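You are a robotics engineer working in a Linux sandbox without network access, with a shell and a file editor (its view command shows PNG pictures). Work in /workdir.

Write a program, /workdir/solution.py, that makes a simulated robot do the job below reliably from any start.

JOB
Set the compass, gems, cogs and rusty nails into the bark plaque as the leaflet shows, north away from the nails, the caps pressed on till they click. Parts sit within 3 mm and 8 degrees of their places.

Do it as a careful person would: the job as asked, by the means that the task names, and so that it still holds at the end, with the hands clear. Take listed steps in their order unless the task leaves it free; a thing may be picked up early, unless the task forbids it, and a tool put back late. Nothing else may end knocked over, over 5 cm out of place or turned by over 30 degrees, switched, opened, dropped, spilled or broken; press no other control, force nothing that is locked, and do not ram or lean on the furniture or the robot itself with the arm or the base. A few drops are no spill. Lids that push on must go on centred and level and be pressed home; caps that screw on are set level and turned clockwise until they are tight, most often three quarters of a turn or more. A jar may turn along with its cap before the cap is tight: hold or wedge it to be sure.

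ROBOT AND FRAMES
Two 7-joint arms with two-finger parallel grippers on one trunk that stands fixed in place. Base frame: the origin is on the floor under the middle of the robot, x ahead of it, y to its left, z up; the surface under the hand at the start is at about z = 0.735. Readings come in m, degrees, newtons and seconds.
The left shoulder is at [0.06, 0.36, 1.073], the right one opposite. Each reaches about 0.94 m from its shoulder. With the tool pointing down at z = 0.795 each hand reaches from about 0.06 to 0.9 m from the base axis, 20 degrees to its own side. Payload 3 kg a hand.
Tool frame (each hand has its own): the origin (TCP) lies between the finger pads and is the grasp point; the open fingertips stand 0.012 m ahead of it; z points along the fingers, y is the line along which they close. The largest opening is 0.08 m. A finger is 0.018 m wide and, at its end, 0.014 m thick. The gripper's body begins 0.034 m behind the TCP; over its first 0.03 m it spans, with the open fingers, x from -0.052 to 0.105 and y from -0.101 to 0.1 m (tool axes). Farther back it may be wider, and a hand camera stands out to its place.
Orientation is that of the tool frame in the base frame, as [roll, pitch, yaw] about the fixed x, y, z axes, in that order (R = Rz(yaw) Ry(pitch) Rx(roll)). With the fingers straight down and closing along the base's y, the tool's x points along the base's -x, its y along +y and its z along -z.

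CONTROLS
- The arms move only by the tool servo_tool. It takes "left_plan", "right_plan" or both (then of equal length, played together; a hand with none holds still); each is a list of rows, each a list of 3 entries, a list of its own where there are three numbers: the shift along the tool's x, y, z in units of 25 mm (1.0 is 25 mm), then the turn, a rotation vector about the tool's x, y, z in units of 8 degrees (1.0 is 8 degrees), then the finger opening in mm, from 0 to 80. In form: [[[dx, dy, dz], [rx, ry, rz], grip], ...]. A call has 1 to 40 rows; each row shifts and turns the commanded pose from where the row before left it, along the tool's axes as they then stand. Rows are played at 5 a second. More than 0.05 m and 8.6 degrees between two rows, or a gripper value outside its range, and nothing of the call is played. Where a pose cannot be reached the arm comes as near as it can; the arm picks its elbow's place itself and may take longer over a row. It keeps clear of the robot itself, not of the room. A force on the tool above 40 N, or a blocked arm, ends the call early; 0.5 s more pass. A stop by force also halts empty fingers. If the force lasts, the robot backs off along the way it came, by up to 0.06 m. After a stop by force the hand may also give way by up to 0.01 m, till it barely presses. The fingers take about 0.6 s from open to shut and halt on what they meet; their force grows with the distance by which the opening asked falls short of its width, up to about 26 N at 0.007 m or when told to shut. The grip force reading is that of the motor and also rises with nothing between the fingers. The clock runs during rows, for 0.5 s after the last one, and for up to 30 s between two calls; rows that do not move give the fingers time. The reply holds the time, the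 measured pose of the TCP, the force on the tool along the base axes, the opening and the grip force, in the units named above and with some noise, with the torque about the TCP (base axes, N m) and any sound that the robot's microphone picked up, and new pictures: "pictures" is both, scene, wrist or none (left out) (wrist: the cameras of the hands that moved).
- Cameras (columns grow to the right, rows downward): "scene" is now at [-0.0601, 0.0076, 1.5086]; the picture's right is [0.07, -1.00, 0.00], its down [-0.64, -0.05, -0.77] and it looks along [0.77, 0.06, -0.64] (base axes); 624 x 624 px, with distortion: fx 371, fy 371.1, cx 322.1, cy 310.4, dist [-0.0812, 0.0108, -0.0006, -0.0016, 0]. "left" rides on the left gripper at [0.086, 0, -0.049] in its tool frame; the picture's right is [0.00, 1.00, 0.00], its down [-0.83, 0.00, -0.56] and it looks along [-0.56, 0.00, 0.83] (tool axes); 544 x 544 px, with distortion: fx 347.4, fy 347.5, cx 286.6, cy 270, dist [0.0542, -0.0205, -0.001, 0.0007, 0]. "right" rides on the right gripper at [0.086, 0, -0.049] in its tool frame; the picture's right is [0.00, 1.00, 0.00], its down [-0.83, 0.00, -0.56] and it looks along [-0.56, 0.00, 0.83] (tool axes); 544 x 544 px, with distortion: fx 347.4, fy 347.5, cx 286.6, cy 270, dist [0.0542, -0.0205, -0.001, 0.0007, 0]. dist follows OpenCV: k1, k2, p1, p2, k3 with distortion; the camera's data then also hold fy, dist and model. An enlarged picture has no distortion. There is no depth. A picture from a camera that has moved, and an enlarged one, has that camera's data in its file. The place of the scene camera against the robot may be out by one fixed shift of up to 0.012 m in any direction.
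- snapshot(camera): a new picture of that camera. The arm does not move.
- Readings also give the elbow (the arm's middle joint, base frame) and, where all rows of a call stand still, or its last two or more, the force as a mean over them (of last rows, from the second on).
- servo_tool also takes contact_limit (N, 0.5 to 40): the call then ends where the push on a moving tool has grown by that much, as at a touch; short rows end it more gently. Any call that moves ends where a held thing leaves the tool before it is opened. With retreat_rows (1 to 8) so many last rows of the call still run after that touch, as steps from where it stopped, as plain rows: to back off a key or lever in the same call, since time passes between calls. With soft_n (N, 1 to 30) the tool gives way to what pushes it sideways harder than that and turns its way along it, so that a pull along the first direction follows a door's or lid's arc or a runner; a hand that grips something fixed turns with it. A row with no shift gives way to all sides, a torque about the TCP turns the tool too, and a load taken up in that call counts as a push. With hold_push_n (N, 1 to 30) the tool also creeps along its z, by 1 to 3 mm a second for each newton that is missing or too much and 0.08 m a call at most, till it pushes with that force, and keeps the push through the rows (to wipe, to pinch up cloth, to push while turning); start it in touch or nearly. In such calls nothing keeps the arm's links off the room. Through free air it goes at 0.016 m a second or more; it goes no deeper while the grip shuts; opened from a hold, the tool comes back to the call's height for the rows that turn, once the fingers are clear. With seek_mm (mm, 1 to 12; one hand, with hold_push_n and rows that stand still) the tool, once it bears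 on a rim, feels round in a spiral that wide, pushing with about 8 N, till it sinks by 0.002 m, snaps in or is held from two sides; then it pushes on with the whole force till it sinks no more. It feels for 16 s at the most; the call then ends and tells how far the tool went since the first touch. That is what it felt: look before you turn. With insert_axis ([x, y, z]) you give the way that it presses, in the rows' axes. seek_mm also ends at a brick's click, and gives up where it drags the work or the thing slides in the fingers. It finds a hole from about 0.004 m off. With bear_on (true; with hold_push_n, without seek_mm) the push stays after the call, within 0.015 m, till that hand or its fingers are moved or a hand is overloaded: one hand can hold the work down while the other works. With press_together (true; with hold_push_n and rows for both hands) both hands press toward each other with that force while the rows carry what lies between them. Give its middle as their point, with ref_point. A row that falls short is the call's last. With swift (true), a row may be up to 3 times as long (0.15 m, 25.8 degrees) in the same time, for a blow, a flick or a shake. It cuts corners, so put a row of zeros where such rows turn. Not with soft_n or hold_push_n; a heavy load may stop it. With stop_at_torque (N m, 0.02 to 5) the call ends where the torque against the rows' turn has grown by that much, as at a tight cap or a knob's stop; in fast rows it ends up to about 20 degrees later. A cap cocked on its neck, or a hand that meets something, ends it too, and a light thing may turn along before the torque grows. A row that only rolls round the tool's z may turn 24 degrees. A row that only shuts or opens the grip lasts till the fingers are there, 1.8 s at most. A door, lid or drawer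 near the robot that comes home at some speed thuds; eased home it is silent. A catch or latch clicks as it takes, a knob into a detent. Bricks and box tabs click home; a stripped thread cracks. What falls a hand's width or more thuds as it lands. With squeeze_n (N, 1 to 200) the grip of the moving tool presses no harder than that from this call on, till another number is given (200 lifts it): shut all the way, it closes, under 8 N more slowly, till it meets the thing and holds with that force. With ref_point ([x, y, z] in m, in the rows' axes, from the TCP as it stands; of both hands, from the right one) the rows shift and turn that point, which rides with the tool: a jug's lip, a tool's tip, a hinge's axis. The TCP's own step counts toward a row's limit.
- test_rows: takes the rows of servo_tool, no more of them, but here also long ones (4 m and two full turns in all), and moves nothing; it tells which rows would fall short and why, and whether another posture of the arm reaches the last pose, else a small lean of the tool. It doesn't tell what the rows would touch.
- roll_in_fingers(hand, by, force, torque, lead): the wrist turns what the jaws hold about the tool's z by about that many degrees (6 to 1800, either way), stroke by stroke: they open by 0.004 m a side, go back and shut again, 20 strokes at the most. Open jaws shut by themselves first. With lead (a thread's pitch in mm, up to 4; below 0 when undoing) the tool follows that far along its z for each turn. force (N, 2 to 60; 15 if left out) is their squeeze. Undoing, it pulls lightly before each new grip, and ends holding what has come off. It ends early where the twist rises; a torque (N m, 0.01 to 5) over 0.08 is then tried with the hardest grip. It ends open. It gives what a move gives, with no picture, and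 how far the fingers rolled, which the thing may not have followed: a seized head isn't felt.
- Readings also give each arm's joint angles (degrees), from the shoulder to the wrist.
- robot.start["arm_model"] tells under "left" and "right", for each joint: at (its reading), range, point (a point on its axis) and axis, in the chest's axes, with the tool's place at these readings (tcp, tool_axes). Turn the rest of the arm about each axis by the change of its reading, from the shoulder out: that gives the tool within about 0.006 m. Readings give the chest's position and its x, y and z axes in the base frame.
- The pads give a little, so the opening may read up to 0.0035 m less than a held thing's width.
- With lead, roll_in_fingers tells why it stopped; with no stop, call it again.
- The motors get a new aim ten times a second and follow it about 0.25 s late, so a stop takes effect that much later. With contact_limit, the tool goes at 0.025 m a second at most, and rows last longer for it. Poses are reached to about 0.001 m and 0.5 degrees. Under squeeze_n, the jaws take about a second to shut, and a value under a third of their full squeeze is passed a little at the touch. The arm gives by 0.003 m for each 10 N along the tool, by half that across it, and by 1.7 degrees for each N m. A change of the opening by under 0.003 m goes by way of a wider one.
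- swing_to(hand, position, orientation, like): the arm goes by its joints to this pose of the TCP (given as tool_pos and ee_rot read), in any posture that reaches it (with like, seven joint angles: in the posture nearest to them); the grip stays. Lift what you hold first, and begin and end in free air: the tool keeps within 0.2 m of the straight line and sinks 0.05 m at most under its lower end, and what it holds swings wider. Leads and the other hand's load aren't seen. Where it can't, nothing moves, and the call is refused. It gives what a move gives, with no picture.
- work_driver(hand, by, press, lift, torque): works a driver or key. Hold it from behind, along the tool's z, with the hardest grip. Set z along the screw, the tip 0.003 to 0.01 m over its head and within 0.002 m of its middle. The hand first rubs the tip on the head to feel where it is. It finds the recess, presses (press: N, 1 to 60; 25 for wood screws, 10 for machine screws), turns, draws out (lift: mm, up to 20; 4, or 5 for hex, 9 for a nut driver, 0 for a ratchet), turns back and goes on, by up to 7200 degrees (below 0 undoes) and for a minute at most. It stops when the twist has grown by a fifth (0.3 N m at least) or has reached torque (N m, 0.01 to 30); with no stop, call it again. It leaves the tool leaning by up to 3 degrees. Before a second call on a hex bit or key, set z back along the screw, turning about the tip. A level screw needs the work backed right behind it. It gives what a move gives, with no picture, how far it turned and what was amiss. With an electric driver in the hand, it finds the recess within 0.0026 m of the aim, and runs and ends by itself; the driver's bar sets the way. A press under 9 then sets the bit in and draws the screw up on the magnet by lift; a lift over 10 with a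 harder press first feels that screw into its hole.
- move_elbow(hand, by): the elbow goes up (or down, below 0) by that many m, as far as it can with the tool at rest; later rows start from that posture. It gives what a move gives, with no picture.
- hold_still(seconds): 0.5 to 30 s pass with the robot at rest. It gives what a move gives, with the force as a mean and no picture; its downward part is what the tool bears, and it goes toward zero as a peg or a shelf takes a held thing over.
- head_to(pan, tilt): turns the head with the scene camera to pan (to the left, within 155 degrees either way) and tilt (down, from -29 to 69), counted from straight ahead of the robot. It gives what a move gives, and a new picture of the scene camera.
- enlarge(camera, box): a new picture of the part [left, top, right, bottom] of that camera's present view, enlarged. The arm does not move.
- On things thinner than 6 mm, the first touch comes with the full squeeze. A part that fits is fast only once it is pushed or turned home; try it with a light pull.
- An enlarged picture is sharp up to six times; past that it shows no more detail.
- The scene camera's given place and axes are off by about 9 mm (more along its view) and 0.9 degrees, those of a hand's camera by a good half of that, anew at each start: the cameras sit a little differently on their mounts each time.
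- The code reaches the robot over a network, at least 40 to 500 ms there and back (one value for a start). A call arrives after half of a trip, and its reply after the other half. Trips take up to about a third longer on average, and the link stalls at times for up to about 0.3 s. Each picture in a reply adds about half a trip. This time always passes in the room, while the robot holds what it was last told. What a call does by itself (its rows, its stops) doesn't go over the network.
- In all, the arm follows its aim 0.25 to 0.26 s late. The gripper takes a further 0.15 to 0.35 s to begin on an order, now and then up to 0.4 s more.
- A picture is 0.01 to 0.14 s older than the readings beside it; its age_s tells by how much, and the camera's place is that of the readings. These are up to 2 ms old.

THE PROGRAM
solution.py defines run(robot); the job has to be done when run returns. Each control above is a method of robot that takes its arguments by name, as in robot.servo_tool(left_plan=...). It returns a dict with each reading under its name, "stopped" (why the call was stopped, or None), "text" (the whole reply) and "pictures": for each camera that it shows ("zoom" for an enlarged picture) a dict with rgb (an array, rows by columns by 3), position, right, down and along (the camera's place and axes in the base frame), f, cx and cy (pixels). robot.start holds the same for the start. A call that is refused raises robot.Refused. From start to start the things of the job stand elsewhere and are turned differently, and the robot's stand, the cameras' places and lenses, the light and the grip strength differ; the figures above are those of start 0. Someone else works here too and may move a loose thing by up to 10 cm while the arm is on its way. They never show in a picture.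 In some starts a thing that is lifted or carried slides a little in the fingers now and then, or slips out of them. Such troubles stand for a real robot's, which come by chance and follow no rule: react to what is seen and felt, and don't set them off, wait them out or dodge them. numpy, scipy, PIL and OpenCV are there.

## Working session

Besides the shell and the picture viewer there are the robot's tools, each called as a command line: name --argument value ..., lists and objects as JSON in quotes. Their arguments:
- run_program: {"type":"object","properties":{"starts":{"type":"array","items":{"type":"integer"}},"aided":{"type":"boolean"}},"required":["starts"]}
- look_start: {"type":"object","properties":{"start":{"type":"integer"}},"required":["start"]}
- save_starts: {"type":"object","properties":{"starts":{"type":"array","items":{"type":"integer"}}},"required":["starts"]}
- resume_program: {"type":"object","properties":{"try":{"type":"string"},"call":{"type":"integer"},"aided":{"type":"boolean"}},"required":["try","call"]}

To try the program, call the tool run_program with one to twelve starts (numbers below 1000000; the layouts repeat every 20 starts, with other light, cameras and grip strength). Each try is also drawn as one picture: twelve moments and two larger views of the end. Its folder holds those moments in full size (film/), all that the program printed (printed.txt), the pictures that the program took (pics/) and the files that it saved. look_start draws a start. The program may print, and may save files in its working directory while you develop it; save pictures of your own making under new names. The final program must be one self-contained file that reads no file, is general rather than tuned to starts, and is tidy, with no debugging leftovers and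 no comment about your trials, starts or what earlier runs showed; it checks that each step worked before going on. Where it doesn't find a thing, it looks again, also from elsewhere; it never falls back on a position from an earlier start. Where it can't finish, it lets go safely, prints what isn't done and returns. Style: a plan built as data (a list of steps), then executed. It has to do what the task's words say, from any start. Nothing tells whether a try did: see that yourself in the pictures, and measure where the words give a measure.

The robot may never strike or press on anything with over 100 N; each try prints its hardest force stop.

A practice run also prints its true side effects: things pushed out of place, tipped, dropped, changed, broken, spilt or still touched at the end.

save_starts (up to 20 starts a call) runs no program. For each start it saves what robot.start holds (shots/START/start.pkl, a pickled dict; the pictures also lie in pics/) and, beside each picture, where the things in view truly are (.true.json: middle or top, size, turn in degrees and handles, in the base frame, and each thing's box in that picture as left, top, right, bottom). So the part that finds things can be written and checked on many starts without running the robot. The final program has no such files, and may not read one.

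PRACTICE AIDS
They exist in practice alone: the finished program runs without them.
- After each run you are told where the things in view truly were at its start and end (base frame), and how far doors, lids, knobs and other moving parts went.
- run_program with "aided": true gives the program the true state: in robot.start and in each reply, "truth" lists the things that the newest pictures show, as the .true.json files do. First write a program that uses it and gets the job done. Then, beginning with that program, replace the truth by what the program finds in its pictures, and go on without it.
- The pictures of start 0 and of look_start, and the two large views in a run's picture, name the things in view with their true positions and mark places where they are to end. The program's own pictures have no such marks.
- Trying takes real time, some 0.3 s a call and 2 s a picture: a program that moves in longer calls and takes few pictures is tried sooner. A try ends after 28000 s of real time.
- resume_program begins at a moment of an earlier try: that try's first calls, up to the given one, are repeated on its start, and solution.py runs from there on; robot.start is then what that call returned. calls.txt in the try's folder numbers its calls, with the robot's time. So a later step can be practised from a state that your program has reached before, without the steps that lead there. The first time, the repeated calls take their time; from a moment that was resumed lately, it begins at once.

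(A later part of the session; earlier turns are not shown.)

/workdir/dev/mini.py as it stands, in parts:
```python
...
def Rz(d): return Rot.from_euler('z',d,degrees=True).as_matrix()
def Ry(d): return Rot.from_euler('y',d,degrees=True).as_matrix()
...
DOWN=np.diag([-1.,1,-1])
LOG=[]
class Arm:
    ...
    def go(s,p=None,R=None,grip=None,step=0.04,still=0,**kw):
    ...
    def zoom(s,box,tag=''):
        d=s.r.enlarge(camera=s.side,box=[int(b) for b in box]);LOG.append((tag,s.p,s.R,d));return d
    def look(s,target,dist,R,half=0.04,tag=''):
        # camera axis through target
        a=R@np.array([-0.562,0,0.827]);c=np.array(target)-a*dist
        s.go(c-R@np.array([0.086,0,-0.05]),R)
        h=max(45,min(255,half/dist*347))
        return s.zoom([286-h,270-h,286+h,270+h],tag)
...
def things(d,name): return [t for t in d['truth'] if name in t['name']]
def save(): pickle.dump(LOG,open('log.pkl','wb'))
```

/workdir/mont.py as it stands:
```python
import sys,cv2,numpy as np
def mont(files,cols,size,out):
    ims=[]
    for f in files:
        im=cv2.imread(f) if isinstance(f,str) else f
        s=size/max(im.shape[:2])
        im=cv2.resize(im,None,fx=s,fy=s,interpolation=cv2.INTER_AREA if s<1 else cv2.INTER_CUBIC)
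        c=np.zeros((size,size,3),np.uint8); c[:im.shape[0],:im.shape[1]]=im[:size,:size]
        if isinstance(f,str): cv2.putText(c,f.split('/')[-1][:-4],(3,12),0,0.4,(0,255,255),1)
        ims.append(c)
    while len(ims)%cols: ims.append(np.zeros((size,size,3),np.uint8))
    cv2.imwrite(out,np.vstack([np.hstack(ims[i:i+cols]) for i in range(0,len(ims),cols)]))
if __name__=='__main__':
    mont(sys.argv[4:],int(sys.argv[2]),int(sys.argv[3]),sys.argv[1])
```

View /workdir/pics/a.png

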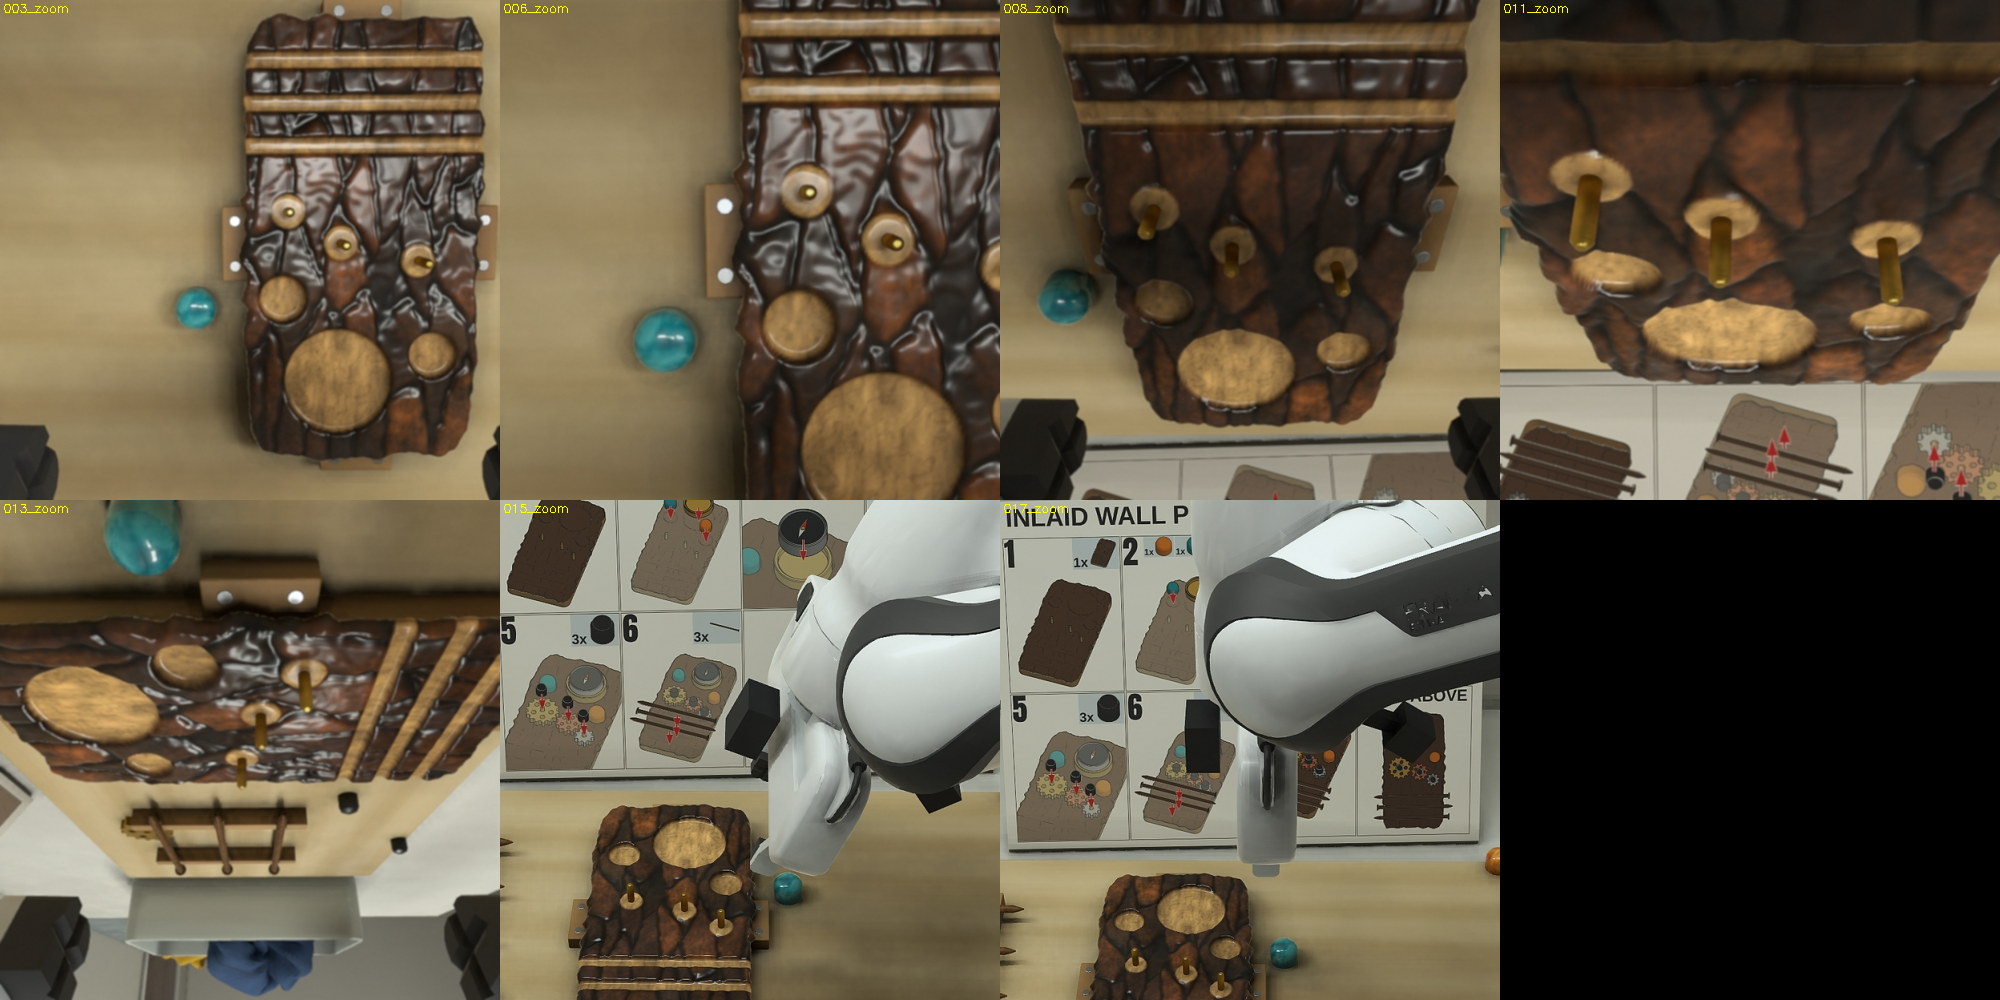

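View /workdir/pics/b.png

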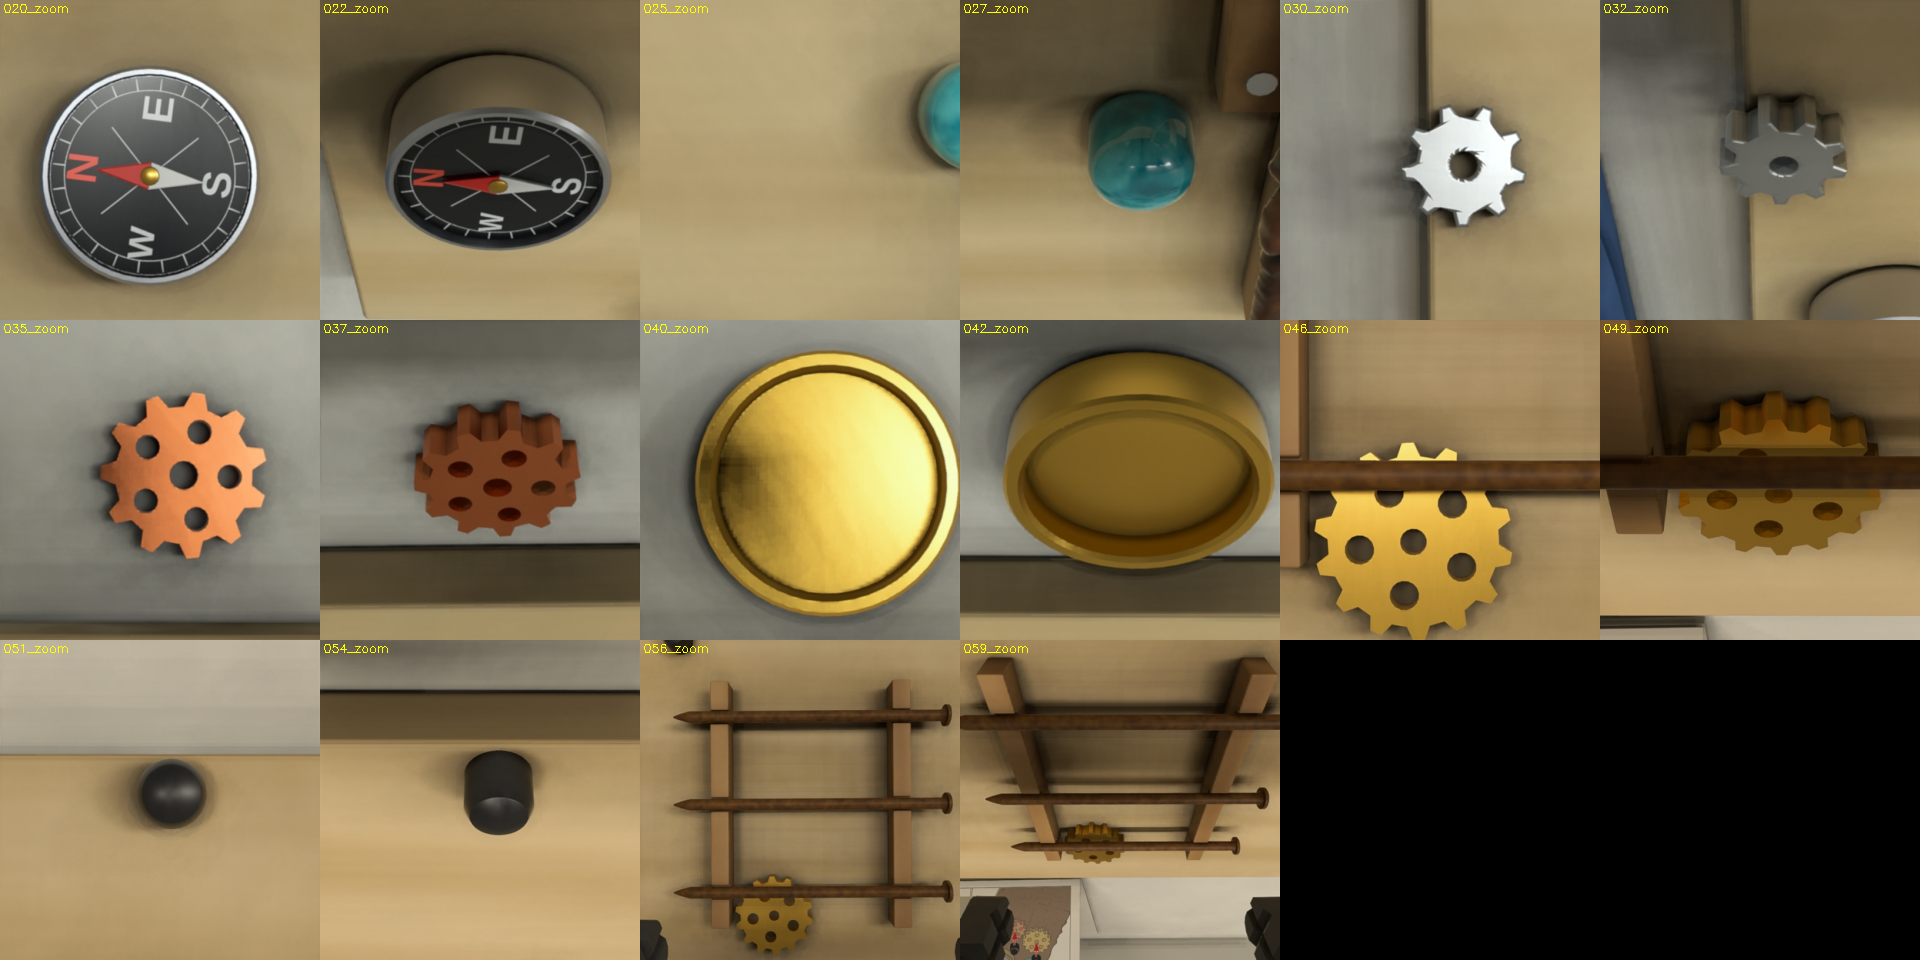

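```bash
cd /workdir; cat dev/mini.py > solution.py; cat >> solution.py <<'E'
def run(robot):
    t0=time.time()
    L=Arm(robot,'left');R=Arm(robot,'right');S=robot.start
    P=np.array(things(S,'bark')[0]['centre'])
    print(robot.test_rows(right_plan=[[[0,0,0],[0,0,-20],80],[[0,0,0],[0,0,-10],80],[[-20,0,0],[0,0,0],80]]))
    print(robot.test_rows(right_plan=[[[0,0,0],[0,0,-2],80]]))
    for A,B,sg in ((R,L,1),(L,R,-1)):
        B.go([0.45,0.42*sg,1.05],DOWN)
        for yaw,pit,dist in [(0,0,0.24),(0,20,0.2),(0,-20,0.22),(-60,0,0.22),(45,15,0.2),(90,0,0.3),(90,15,0.19),(135,10,0.2),(178,25,0.22),(178,10,0.2)]:
            A.look(P+[0.02,0,0],dist,Rz(yaw*sg)@Ry(pit)@DOWN,0.11,A.side+' plaque')
        A.go([0.5,-0.2*sg,1.0],Rz(90*sg)@DOWN)
    # hand views
    L.go([0.5,0.17,0.95],DOWN)
    Rr=Rz(90)@Ry(-55.8)@DOWN
    R.go([0.5,-0.15,1.0],Rz(90)@DOWN)
    R.look([0.5,0.17,0.99],0.36,Rr,0.2,'hand');LOG.append(('L',L.p,L.R,L.d))
    R.zoom([286-60,270-100,286+60,270+20],'hand')
    L.go(R=Rz(-90)@DOWN,grip=25)
    R.zoom([286-190,270-190,286+190,270+190],'hand');LOG.append(('L',L.p,L.R,L.d))
    R.zoom([286-50,270-80,286+50,270+20],'hand')
    R.look([0.5,0.17,0.955],0.22,Rr,0.045,'hand')
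    L.go(grip=0,still=4,pictures='wrist');LOG.append(('L',L.p,L.R,L.d))
    R.zoom([286-70,270-70,286+70,270+70],'hand')
    R.look([0.5,0.17,0.955],0.30,Rr,0.045,'hand')
    L.go(R=DOWN);LOG.append(('L',L.p,L.R,L.d))
    R.zoom([286-50,270-50,286+50,270+50],'hand')
    # positioning
    p=L.p.copy()
    for i in range(4): L.go(p,DOWN)
    for i in range(4): print(robot.servo_tool(left_plan=[[[0,0,0],[0,0,0],0]])['left_tool_pos'])
    for i in range(4): print(robot.servo_tool(left_plan=[[[0.02,0,0],[0,0,0],0]])['left_tool_pos'])
    for i in range(4): print(robot.hold_still(seconds=0.5)['left_tool_pos'])
    save();print(time.time()-t0)
E
```

```text
(no output)
```

run_program --starts '[5]' --aided true

```text
start 5: the program ran to its end; ended at 114 s after 78 calls; force stops 0; side effects: none; picture: runs/005_start5/film.png
truly, at the start (base frame, m): brass bezel middle [0.584, -0.306, 0.759], turned -25.0 degrees; large compass middle [0.683, -0.171, 0.761], turned 19.0 degrees; teal resin gem middle [0.481, -0.077, 0.762], turned 95.0 degrees; orange resin gem middle [0.755, -0.17, 0.762], turned 169.0 degrees; large brass cog middle [0.48, -0.157, 0.757], turned 78.0 degrees; medium copper cog middle [0.687, -0.082, 0.757], turned -92.0 degrees; small steel cog middle [0.507, -0.274, 0.757], turned -33.0 degrees; long rusty nail middle [0.602, 0.225, 0.768], turned -90.0 degrees; long rusty nail middle [0.65, 0.225, 0.768], turned -90.0 degrees; long rusty nail middle [0.698, 0.225, 0.768], turned -90.0 degrees; black dome cap middle [0.511, 0.237, 0.76], turned 107.0 degrees; black dome cap middle [0.534, 0.349, 0.76], turned -44.0 degrees; black dome cap middle [0.439, 0.175, 0.742], turned 43.0 degrees; folded blue t-shirt middle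 [0.664, -0.524, 0.764], turned -89.0 degrees; folded blue t-shirt middle [0.681, -0.519, 0.744], turned -91.0 degrees; bark plaque middle [0.622, 0.025, 0.772], turned -90.0 degrees
truly, at the end (base frame, m): brass bezel middle [0.584, -0.306, 0.759], turned -25.0 degrees; large compass middle [0.683, -0.171, 0.761], turned 19.0 degrees; teal resin gem middle [0.481, -0.077, 0.762], turned 95.0 degrees; orange resin gem middle [0.755, -0.17, 0.762], turned 169.0 degrees; large brass cog middle [0.48, -0.157, 0.757], turned 78.0 degrees; medium copper cog middle [0.687, -0.082, 0.757], turned -92.0 degrees; small steel cog middle [0.507, -0.274, 0.757], turned -33.0 degrees; long rusty nail middle [0.602, 0.225, 0.768], turned -90.0 degrees; long rusty nail middle [0.65, 0.225, 0.768], turned -90.0 degrees; long rusty nail middle [0.698, 0.225, 0.768], turned -90.0 degrees; black dome cap middle [0.511, 0.237, 0.76], turned 107.0 degrees; black dome cap middle [0.534, 0.349, 0.76], turned -44.0 degrees; black dome cap middle [0.439, 0.175, 0.742], turned 43.0 degrees; bark plaque middle [0.622, 0.025, 0.772], turned -90.0 degrees; plaque work board middle [0.627, 0.025, 0.751], turned -90.0 degrees; plaque leaflet middle [0.899, -0.04, 0.868], turned -88.0 degrees
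1  0.8892] err [-0.6 -0.9 -1.1] [ 0.14  0.   -0.23] F [-0.2, -0.2, -0.8] w 0.0798 0.1 None []
left t 56.8 p [0.6427 0.1064 0.9687] err [ 0.7 -1.2 -1.4] [ 0.2 -0.1  0.1] F [0.2, 0.1, -0.1] w 0.0798 0.0 None []
left t 58.9 p [0.6412 0.0176 0.8806] err [-0.8  0.3 -0.3] [-0.1   0.29  0.28] F [-0.5, 0.1, 0.3] w 0.0798 0.2 None []
left t 61.5 p [0.6463 0.0306 0.8918] err [0.1 1.4 1.6] [-0.21 -0.49 -0.19] F [0.0, 0.9, -0.3] w 0.0798 0.1 None []
left t 64.1 p [0.6203 0.0231 0.9077] err [-0.1 -1.1  0.2] [0.36 0.21 0.17] F [-0.4, -0.3, 0.0] w 0.0798 0.1 None []
left t 66.1 p [0.6482 0.026  0.8904] err [0.2 0.8 0.2] [-0.4   0.19  0.03] F [0.4, 0.3, 0.2] w 0.0798 0.0 None []
left t 69.8 p [0.5008 0.2009 1.0002] err [0.8 0.9 0.2] [-0.1 -0.3  0.2] F [0.4, -0.2, -0.9] w 0.0798 0.1 None []
left t 73.1 p [0.499  0.1697 0.949 ] err [-1.  -0.3 -1. ] [ 0.4  0.4 -0.2] F [-0.3, 0.0, -0.1] w 0.0798 0.1 None []
right t 76.5 p [ 0.5008 -0.1497  0.9988] err [ 0.8  0.3 -1.2] [-0.4  0.2 -0. ] F [1.4, 0.5, -1.3] w 0.0798 0.1 None []
right t 79.0 p [ 0.4983 -0.1003  1.0333] err [-1.7 -0.   0.3] [ 0.3  -0.06  0.02] F [-0.1, -0.3, 0.3] w 0.0798 0.1 None []
left t 83.4 p [0.4989 0.1689 0.9492] err [-0.1 -0.8  0.2] [ 0.1 -0.2 -0. ] F [0.4, 0.0, 0.1] w 0.0249 0.1 None []
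right t 86.1 p [0.5017 0.0393 0.9976] err [ 1.7 -0.4 -0.4] [ 0.2   0.06 -0.02] F [-0.5, 0.2, 0.4] w 0.0798 0.0 None []
left t 89.0 p [0.4987 0.1689 0.9494] err [-0.2  0.   0.2] [-0.  -0.   0.1] F [0.2, 0.6, 0.0] w 0.0001 29.4 None []
right t 90.9 p [ 0.4991 -0.0403  0.9997] err [-0.9 -0.   1.7] [-0.2  0.  -0.1] F [-0.5, 0.2, -0.3] w 0.0798 0.0 None []
left t 94.7 p [0.4991 0.1687 0.9493] err [ 0.4 -0.2 -0.1] [-0.1  0.2  0. ] F [0.2, -0.6, 0.2] w 0.0001 29.2 None []
left t 96.3 p [0.499  0.1687 0.9493] err [-0.1  0.   0. ] [-0.2 -0.3 -0.3] F [-0.5, -0.7, 0.7] w 0.0001 29.4 None []
left t 97.4 p [0.499  0.1686 0.9494] err [-0.1 -0.1  0.1] [0.4 0.2 0.2] F [-0.1, -0.1, -0.3] w 0.0001 29.8 None []
left t 98.6 p [0.4996 0.1692 0.9491] err [ 0.5  0.5 -0.2] [-0.2 -0.2 -0.2] F [0.5, 0.6, 0.7] w 0.0001 29.3 None []
left t 99.6 p [0.4987 0.1689 0.949 ] err [-0.4  0.2 -0.3] [-0.2 -0.1 -0.1] F [-0.2, 0.3, -0.1] w 0.0001 29.1 None []
[0.4987, 0.1689, 0.949]
[0.4987, 0.169, 0.949]
[0.4987, 0.169, 0.949]
[0.4987, 0.169, 0.949]
[0.4987, 0.169, 0.949]
[0.4975, 0.1689, 0.9492]
[0.4976, 0.169, 0.9491]
[0.4964, 0.1692, 0.9503]
[0.4964, 0.1692, 0.9502]
[0.4964, 0.1692, 0.9502]
[0.4964, 0.1692, 0.9502]
[0.4964, 0.1692, 0.9502]
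107.33912134170532
```

```bash
cd /workdir; head -n 20 runs/005_start5/printed.txt | cut -c1-700 | sed "s/'truth'.*//" ; cd runs/005_start5/pics; F=($(ls *zoom.png)); python3 /workdir/mont.py /workdir/pics/a.png 7 250 ${F[@]:0:20};  python3 /workdir/mont.py /workdir/pics/b.png 4 480 ${F[@]:20} $(ls *left.png | tail -1)
```

```text
{'stopped': None, 'text': 'right hand would fall short: row 3 (row 3: joint 2, 7 at its end (1 is at the shoulder); short by 0.293 m and 0.0 degrees; another posture of the arm reaches the last pose)', 'right hand would fall short': 'row 3 (row 3: joint 2, 7 at its end (1 is at the shoulder); short by 0.293 m and 0.0 degrees; another posture of the arm reaches the last pose)', 
{'stopped': None, 'text': 'every row is in reach', 'every row is in reach': '', 
left t 3.1 p [0.4503 0.4211 1.0495] err [ 0.3  1.1 -0.5] [-0.2 -0.1 -0. ] F [-0.6, -0.2, -0.6] w 0.0798 0.1 None []
right t 6.0 p [0.5928 0.0221 0.9207] err [-0.3 -2.9  0.2] [-0.2  0.1  0. ] F [0.7, -0.3, 1.1] w 0.0798 0.0 None []
right t 8.2 p [0.6582 0.0273 0.8895] err [1.5 2.3 0. ] [ 0.09 -0.2   0.27] F [-0.2, -0.3, -1.0] w 0.0798 0.0 None []
right t 11.3 p [0.5614 0.0249 0.8829] err [-0.1 -0.1 -0.2] [0.09 0.1  0.03] F [1.3, 0.0, -0.4] w 0.0798 0.1 None []
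right t 15.2 p [0.622  0.0584 0.9043] err [-1.2  0.8  0.4] [-0.14  0.04 -0.2 ] F [-0.7, 0.2, -0.1] w 0.0798 0.0 None []
right t 19.5 p [0.645  0.0271 0.8912] err [-0.1 -1.   0.9] [ 0.07 -0.07  0.  ] F [0.9, -0.1, -0.5] w 0.0798 0.0 None []
right t 22.2 p [ 0.641  -0.0572  0.97  ] err [-1.   0.4 -0.1] [ 0.  -0.   0.1] F [0.5, 0.6, 0.1] w 0.0798 0.0 None []
right t 24.5 p [0.6406 0.0342 0.8796] err [-1.4  1.5 -1.3] [ 0.1   0.1  -0.03] F [-0.3, 0.9, 0.8] w 0.0798 0.0 None []
right t 27.0 p [0.6488 0.0196 0.8903] err [ 2.6 -1.2  0.1] [-0.   -0.14  0.22] F [-0.8, -0.6, -1.0] w 0.0798 0.0 None []
right t 29.6 p [0.6207 0.0255 0.9078] err [ 0.3 -0.3  0.3] [-0.27  0.01 -0.33] F [0.1, -0.2, 1.0] w 0.0798 0.1 None []
right t 31.5 p [0.6485 0.0251 0.8909] err [0.5 0.3 0.7] [0.2  0.19 0.23] F [-0.8, 0.1, -0.3] w 0.0798 0.0 None []
right t 35.4 p [ 0.4988 -0.1997  1.0014] err [-1.2  0.3  1.4] [ 0.4 -0.1 -0.4] F [-0.3, 0.2, -0.9] w 0.0798 0.1 None []
right t 38.7 p [ 0.4507 -0.4196  1.0498] err [ 0.7  0.4 -0.2] [-0.2 -0.   0.2] F [0.1, -0.9, 0.5] w 0.0798 0.0 None []
left t 42.4 p [0.5942 0.0234 0.9188] err [ 1.1 -1.6 -1.7] [0.3 0.2 0.1] F [0.5, -0.1, -0.4] w 0.0798 0.0 None []
left t 44.5 p [0.6564 0.0255 0.8907] err [-0.3  0.5  1.2] [ 0.   0.2 -0.3] F [-0.3, 0.5, 0.1] w 0.0798 0.0 None []
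left t 47.1 p [0.5617 0.0262 0.8828] err [ 0.2  1.2 -0.3] [-0.09 -0.3   0.17] F [0.3, 0.9, -0.3] w 0.0798 0.1 None []
left t 50.0 p [ 0.6223 -0.0087  0.9042] err [-0.9 -1.1  0.3] [-0.09  0.05  0.  ] F [0.4, 0.9, 1.3] w 0.0798 0.1 None []
left t 54.2 p [0.6445 0.021  0.8892] err [-0.6 -0.9 -1.1] [ 0.14  0.   -0.23] F [-0.2, -0.2, -0.8] w 0.0798 0.1 None []
```

View /workdir/pics/a.png

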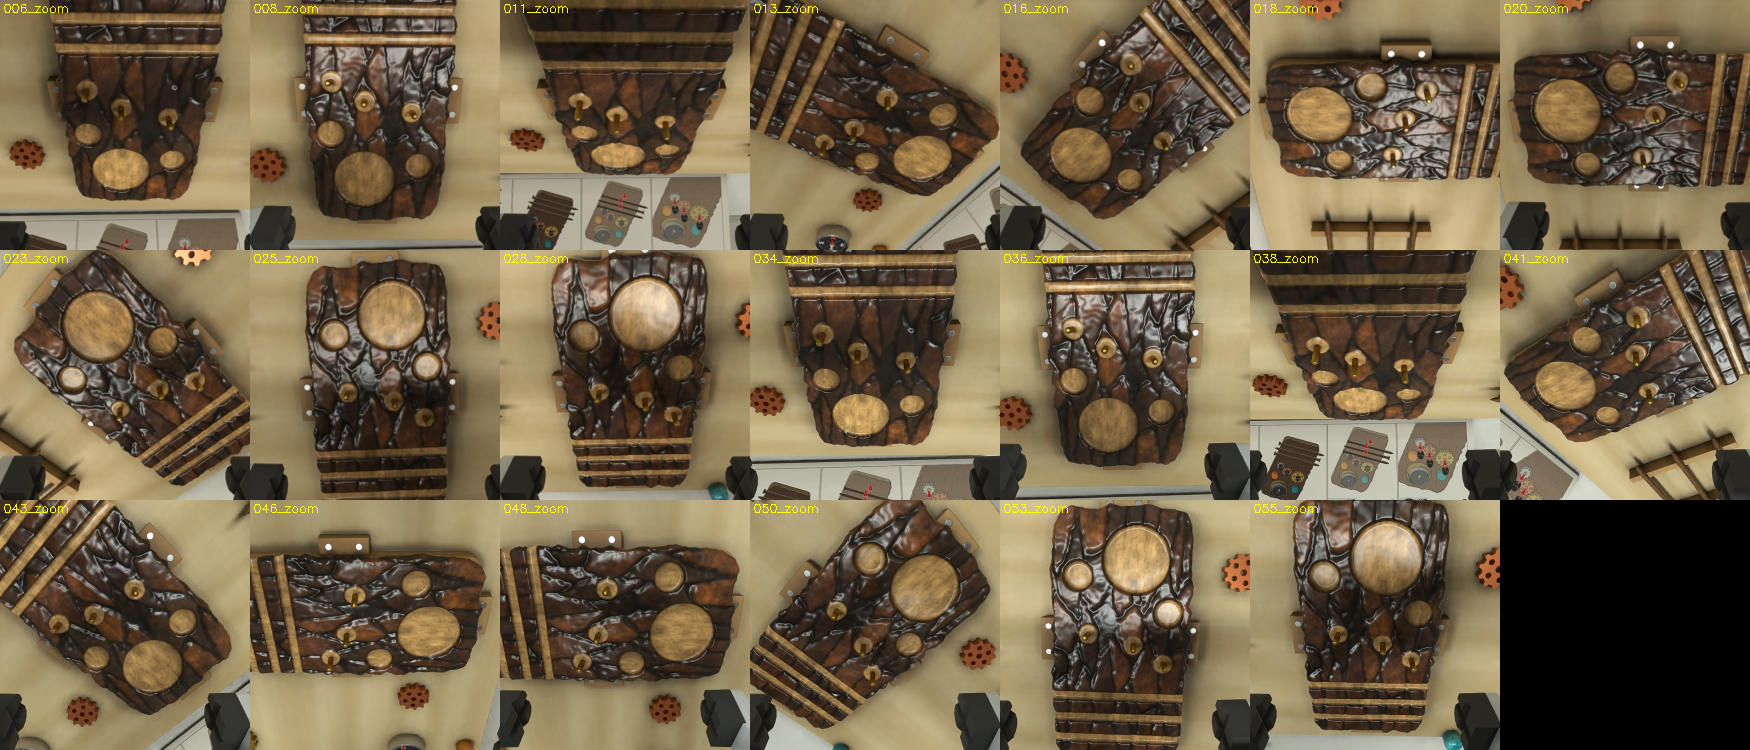

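View /workdir/pics/b.png

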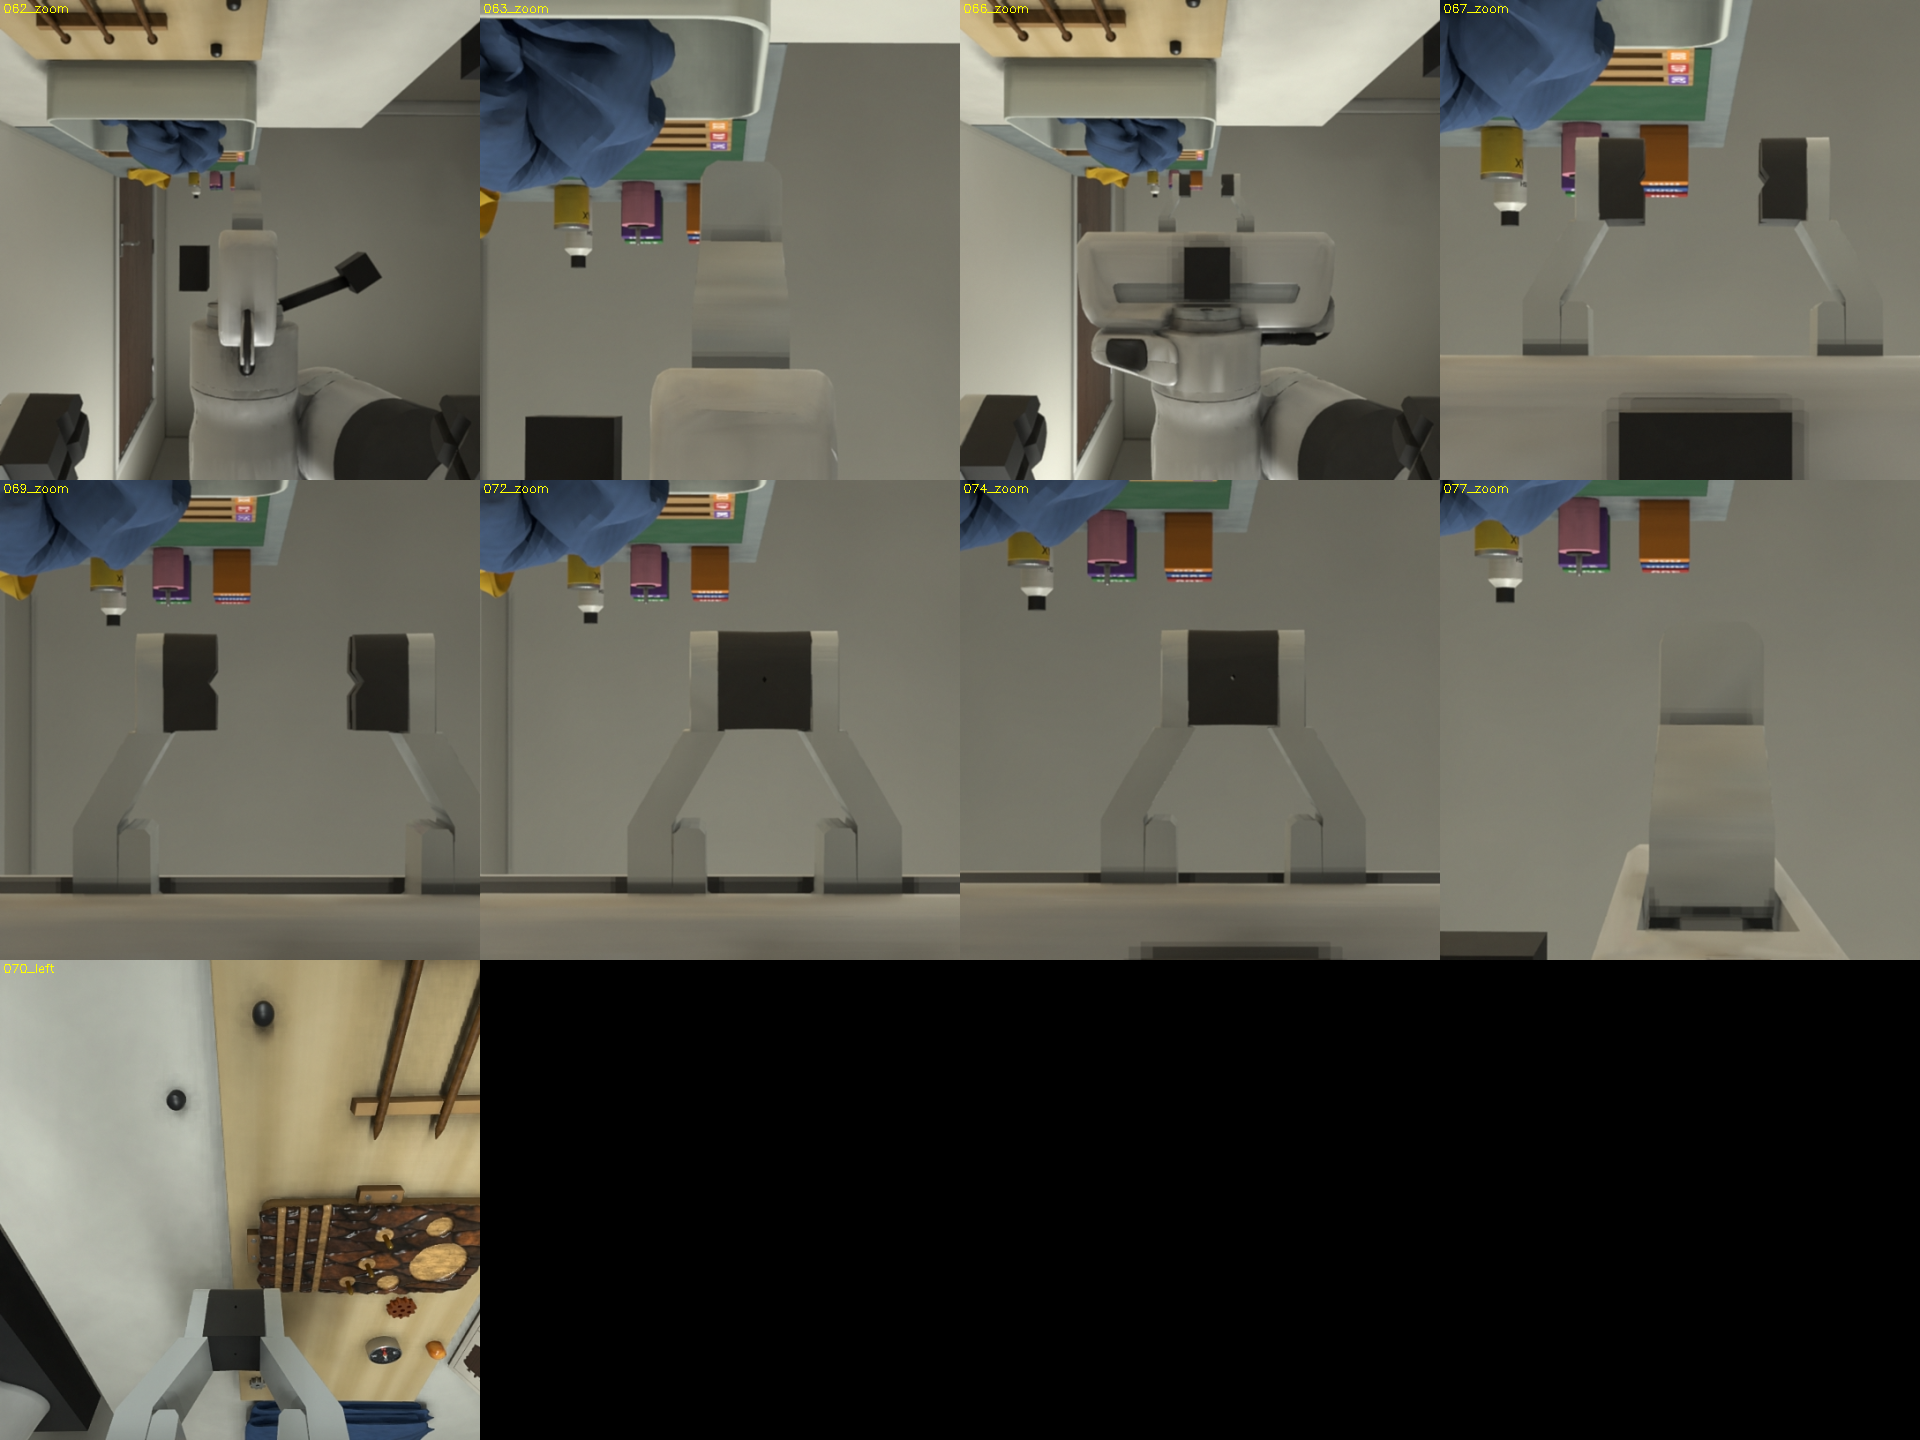

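```bash
cd /workdir; cat > dev/ba.py <<'E'
import pickle,numpy as np,cv2,sys
from scipy.spatial.transform import Rotation as Rot
from scipy.optimize import least_squares
LOG=pickle.load(open('runs/005_start5/log.pkl','rb'))
P=np.array([0.622,0.025,0.772])
V=[]
for tag,p,R,d in LOG:
    if 'plaque' in tag:
        c=d['pictures']['zoom'];M=np.array([c['right'],c['down'],c['along']]).T
        V.append(dict(side=int(tag.startswith('left')),p=p,R=R,c=c,M=Rot.from_matrix(M).as_matrix()))
        if __name__=='__main__':print(tag,np.round(R.T@(c['position']-p),4),np.round(Rot.from_matrix(R.T@M).as_euler('xyz',degrees=True),2),c['f'],c['cx'],c['cy'],c['rgb'].shape)
def cam(v,x):
    e=x[v['side']*9:v['side']*9+9]
    return v['c']['position']+v['M']@e[:3],v['M']@Rot.from_rotvec(e[3:6]).as_matrix(),v['c']['f']*(1+e[6]),np.array([v['c']['cx'],v['c']['cy']])+e[7:9]*v['c']['f']
def proj(v,X,x):
    o,M,f,c=cam(v,x);q=(X-o)@M;return q[...,:2]/q[...,2:]*f+c
def ortho(v,x,z,res=0.0003,hx=0.14,hy=0.09):
    gx,gy=np.meshgrid(np.arange(hx,-hx,-res),np.arange(hy,-hy,-res),indexing='ij')
    X=np.stack([gx+P[0],gy+P[1],gx*0+z],-1);uv=proj(v,X,x).astype(np.float32)
    return cv2.remap(v['c']['rgb'],uv[...,0],uv[...,1],cv2.INTER_CUBIC),uv
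if __name__=='__main__':
    x=np.zeros(18);sift=cv2.SIFT_create(contrastThreshold=0.015)
    F=[]
    for v in V:
        im,uv=ortho(v,x,0.772);g=np.clip((im[...,0].astype(float)-0.9*im[...,2])*2,0,255).astype(np.uint8)
        k=sift.detect(g,cv2.erode((im.max(2)>0).astype(np.uint8),np.ones((15,15))))
        k=list({(round(a.pt[0]),round(a.pt[1])):a for a in k}.values())
        for a in k:a.angle=0
        k,de=sift.compute(g,k);pt=np.float32([a.pt for a in k])
        F.append((pt,de,cv2.remap(uv,pt[None,:,0],pt[None,:,1],cv2.INTER_LINEAR)[0]))
    pairs=[]
    for i in range(len(V)):
        for j in range(i):
            m=cv2.BFMatcher().knnMatch(F[i][1],F[j][1],k=2)
            m=[(a.queryIdx,a.trainIdx) for a,b in m if a.distance<0.65*b.distance and np.linalg.norm(F[i][0][a.queryIdx]-F[j][0][a.trainIdx])<70]
            if len(m)>10:m=np.array(m);pairs.append((i,j,F[i][2][m[:,0]],F[j][2][m[:,1]]))
    print(len(pairs),sum(len(p[2]) for p in pairs))
    def rays(v,uv,x):
        o,M,f,c=cam(v,x);d=np.c_[(uv-c)/f,np.ones(len(uv))]@M.T;return o,d/np.linalg.norm(d,axis=1)[:,None]
    def res(x,split=False):
        r=[]
        for i,j,a,b in pairs:
            o1,d1=rays(V[i],a,x);o2,d2=rays(V[j],b,x);t=o2-o1
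            if np.linalg.norm(V[i]['c']['position']-V[j]['c']['position'])<0.03: continue
            n=np.cross(t,d1+d2);n/=np.linalg.norm(n,axis=1)[:,None]
            r.append(((d1-d2)*n).sum(1)*220)
            if split and len(a)>60: print((i,j,round(float(np.median(r[-1])),2)),end='')
        return np.concatenate(r)
    for free in ([0,1,2,3,4,5,6,7,8],[0,1,2,3,4,5,6],[0,1,2,3,4,5]):
        idx=free+[9+k for k in free]
        def f(y): x=np.zeros(18);x[idx]=y;return res(x)
        s=least_squares(f,np.zeros(len(idx)),loss='soft_l1',f_scale=0.2,x_scale=0.001)
        x=np.zeros(18);x[idx]=s.x
        print(np.round(x.reshape(2,9)*1000,2),np.median(abs(s.fun)))
    res(x,True)
    np.save('dev/x5.npy',x)
E
time python3 dev/ba.py
cat dev/mini.py > solution.py; cat >> solution.py <<'E'
def run(robot):
    L=Arm(robot,'left')
    L.go([0.65,0.05,0.85],DOWN,still=2)
    p0=L.p
    def st(d,n=1,**k):
        r=robot.servo_tool(left_plan=[[[v/25 for v in d],[0,0,0],80]]+[[[0,0,0],[0,0,0],80]]*n,**k)
        print(np.round((np.array(r['left_tool_pos'])-p0)*1000,1),r['left_ee_rot'],r['left_joint angles'],r['time_s'])
    for i in range(16): st([0.25,0,0])
    for i in range(16): st([-0.25,0,0])
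    print('y')
    for i in range(12): st([0,0.25,0])
    print('big')
    for i in range(4): st([0,0,5]);st([0,0,-5])
    print('cl')
    for i in range(12): st([0,0,0.5],0,contact_limit=5)
E
```

```text
right plaque [ 0.0864  0.0001 -0.0497] [-34.36   0.12  89.93] 598.6 274.0 272.4 (544, 544, 3)
right plaque [ 0.0871  0.0003 -0.0493] [-3.433e+01  3.000e-02  9.008e+01] 503.0 273.7 272.1 (544, 544, 3)
right plaque [ 0.0862  0.0006 -0.0496] [-3.431e+01 -7.000e-02  8.999e+01] 551.1 273.9 272.3 (544, 544, 3)
right plaque [ 0.0868 -0.0005 -0.0497] [-34.28   0.    89.94] 551.1 273.9 272.3 (544, 544, 3)
right plaque [ 0.0857  0.0011 -0.0497] [-3.422e+01 -3.000e-02  8.996e+01] 503.0 273.7 272.1 (544, 544, 3)
right plaque [ 0.0865 -0.0003 -0.0496] [-3.415e+01 -6.000e-02  8.997e+01] 746.2 274.4 272.7 (544, 544, 3)
right plaque [ 0.0861  0.0002 -0.0498] [-34.2   -0.15  89.99] 478.6 273.7 272.1 (544, 544, 3)
right plaque [ 0.0858 -0.0005 -0.0504] [-3.422e+01 -3.000e-02  9.021e+01] 503.0 273.7 272.1 (544, 544, 3)
right plaque [ 0.0859 -0.0006 -0.0493] [-3.424e+01  4.000e-02  9.011e+01] 551.1 273.9 272.3 (544, 544, 3)
right plaque [ 0.0856 -0.0001 -0.0494] [-3.405e+01  1.000e-02  8.999e+01] 503.0 273.7 272.1 (544, 544, 3)
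left plaque [ 0.086  0.    -0.05 ] [-34.31  -0.13  89.97] 598.6 274.0 272.4 (544, 544, 3)
left plaque [ 0.0863  0.0001 -0.0494] [-3.434e+01 -4.000e-02  8.993e+01] 503.0 273.7 272.1 (544, 544, 3)
left plaque [ 0.0865 -0.     -0.0501] [-3.413e+01 -6.000e-02  9.012e+01] 551.1 273.9 272.3 (544, 544, 3)
left plaque [ 0.0859 -0.0001 -0.0502] [-34.17  -0.1   89.9 ] 551.1 273.9 272.3 (544, 544, 3)
left plaque [ 0.0866 -0.0001 -0.05  ] [-3.431e+01  6.000e-02  8.979e+01] 503.0 273.7 272.1 (544, 544, 3)
left plaque [ 0.0863 -0.0003 -0.0502] [-3.423e+01  3.000e-02  8.978e+01] 746.2 274.4 272.7 (544, 544, 3)
left plaque [ 0.0861 -0.0002 -0.0496] [-3.443e+01  6.000e-02  9.003e+01] 478.6 273.7 272.1 (544, 544, 3)
left plaque [ 0.0858 -0.0003 -0.05  ] [-3.431e+01  5.000e-02  8.976e+01] 503.0 273.7 272.1 (544, 544, 3)
left plaque [ 0.0864 -0.0003 -0.0498] [-3.423e+01  5.000e-02  8.983e+01] 551.1 273.9 272.3 (544, 544, 3)
left plaque [ 0.0856  0.0003 -0.0501] [-3.413e+01  6.000e-02  8.999e+01] 503.0 273.7 272.1 (544, 544, 3)
190 41755
[[ -5.1   -2.34  -0.96 -17.68   3.14  -3.83  15.88  -1.54  13.95]
 [  5.82   2.94  -2.56 -20.57 -11.19   5.6   20.67  -3.83  19.2 ]] 0.2751401479369815
[[-5.19 -2.32 -1.8  -4.82  4.47 -5.05 -7.87  0.    0.  ]
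 [ 5.87  3.02 -2.6  -3.05 -7.2   4.47 -6.49  0.    0.  ]] 0.2796974981452932
[[-5.18 -2.41 -1.99 -5.32  4.56 -4.97  0.    0.    0.  ]
 [ 5.86  2.96 -2.51 -3.25 -7.31  4.52  0.    0.    0.  ]] 0.28110986317424574
(1, 0, 0.23)(2, 0, -0.06)(2, 1, 0.18)(3, 0, -0.24)(3, 1, -0.2)(3, 2, -0.19)(4, 0, -0.05)(4, 1, -0.07)(4, 2, -0.11)(4, 3, -0.3)(5, 0, 0.03)(5, 1, -0.18)(5, 2, 0.01)(5, 3, -0.27)(5, 4, -0.04)(6, 0, 0.14)(6, 1, -0.2)(6, 2, 0.11)(6, 3, -0.35)(6, 4, 0.22)(6, 5, 0.02)(7, 0, -0.01)(7, 1, -0.31)(7, 2, -0.08)(7, 3, -0.24)(7, 4, 0.0)(7, 5, -0.07)(7, 6, -0.28)(8, 0, -0.09)(8, 1, -0.33)(8, 2, -0.24)(8, 3, -0.4)(8, 4, 0.07)(8, 5, -0.03)(8, 6, -0.07)(8, 7, 0.1)(9, 0, 0.08)(9, 1, -0.16)(9, 2, 0.06)(9, 3, -0.12)(9, 4, 0.2)(9, 5, 0.05)(9, 6, -0.06)(9, 7, 0.19)(9, 8, 0.2)(10, 1, -0.35)(10, 2, 0.57)(10, 3, -0.36)(10, 4, -0.49)(10, 5, -0.33)(10, 6, -0.38)(10, 7, -0.59)(10, 8, -0.62)(10, 9, -0.54)(11, 0, 0.36)(11, 2, 0.41)(11, 3, -0.15)(11, 4, 0.0)(11, 5, -0.23)(11, 6, -0.31)(11, 7, -0.48)(11, 8, -0.54)(11, 9, -0.4)(11, 10, -0.18)(12, 0, -0.31)(12, 1, -0.12)(12, 3, -0.43)(12, 4, -0.37)(12, 5, -0.18)(12, 6, -0.18)(12, 7, -0.37)(12, 8, -0.51)(12, 9, -0.34)(12, 10, 0.24)(12, 11, 0.05)(13, 0, 0.22)(13, 1, -0.24)(13, 2, 0.36)(13, 3, -0.34)(13, 4, -0.38)(13, 5, -0.4)(13, 6, -0.33)(13, 7, -0.62)(13, 8, -0.45)(13, 9, -0.54)(13, 10, -0.06)(13, 11, -0.16)(13, 12, 0.19)(14, 0, 0.21)(14, 1, 0.18)(14, 2, 0.28)(14, 3, -0.22)(14, 4, 0.13)(14, 5, -0.06)(14, 6, -0.08)(14, 7, -0.17)(14, 8, -0.38)(14, 9, -0.17)(14, 10, -0.24)(14, 11, 0.1)(14, 12, -0.11)(14, 13, -0.03)(15, 0, 0.47)(15, 1, 0.42)(15, 2, 0.53)(15, 3, 0.52)(15, 4, 0.44)(15, 5, 0.13)(15, 6, 0.16)(15, 7, 0.04)(15, 8, -0.03)(15, 9, -0.14)(15, 10, 0.14)(15, 11, 0.34)(15, 12, 0.17)(15, 13, 0.15)(15, 14, 0.34)(16, 0, 0.42)(16, 1, 0.38)(16, 2, 0.42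)(16, 3, 0.08)(16, 4, 0.46)(16, 5, 0.1)(16, 6, 0.09)(16, 7, -0.13)(16, 8, -0.21)(16, 9, -0.36)(16, 10, -0.07)(16, 11, 0.24)(16, 12, 0.07)(16, 13, 0.08)(16, 14, 0.24)(16, 15, 0.08)(17, 0, 0.43)(17, 1, 0.29)(17, 2, 0.38)(17, 3, 0.11)(17, 4, 0.56)(17, 5, 0.35)(17, 6, 0.34)(17, 7, 0.28)(17, 8, 0.43)(17, 9, 0.02)(17, 10, -0.15)(17, 11, 0.13)(17, 12, -0.03)(17, 13, 0.03)(17, 14, 0.13)(17, 15, -0.14)(17, 16, -0.12)(18, 0, 0.47)(18, 1, 0.21)(18, 2, 0.44)(18, 3, -0.08)(18, 4, 0.65)(18, 5, 0.17)(18, 6, 0.27)(18, 7, -0.18)(18, 9, -0.48)(18, 10, -0.13)(18, 11, 0.04)(18, 12, 0.07)(18, 13, -0.02)(18, 14, 0.05)(18, 15, 0.0)(18, 16, -0.08)(18, 17, 0.03)(19, 0, 0.57)(19, 1, 0.3)(19, 2, 0.5)(19, 3, 0.11)(19, 4, 0.7)(19, 5, 0.42)(19, 6, 0.4)(19, 7, 0.49)(19, 8, 0.63)(19, 10, -0.12)(19, 11, 0.06)(19, 12, 0.18)(19, 13, -0.06)(19, 14, 0.09)(19, 15, -0.05)(19, 16, -0.14)(19, 17, -0.04)(19, 18, -0.0)
real	0m27.866s
user	0m35.901s
sys	0m0.654s
```

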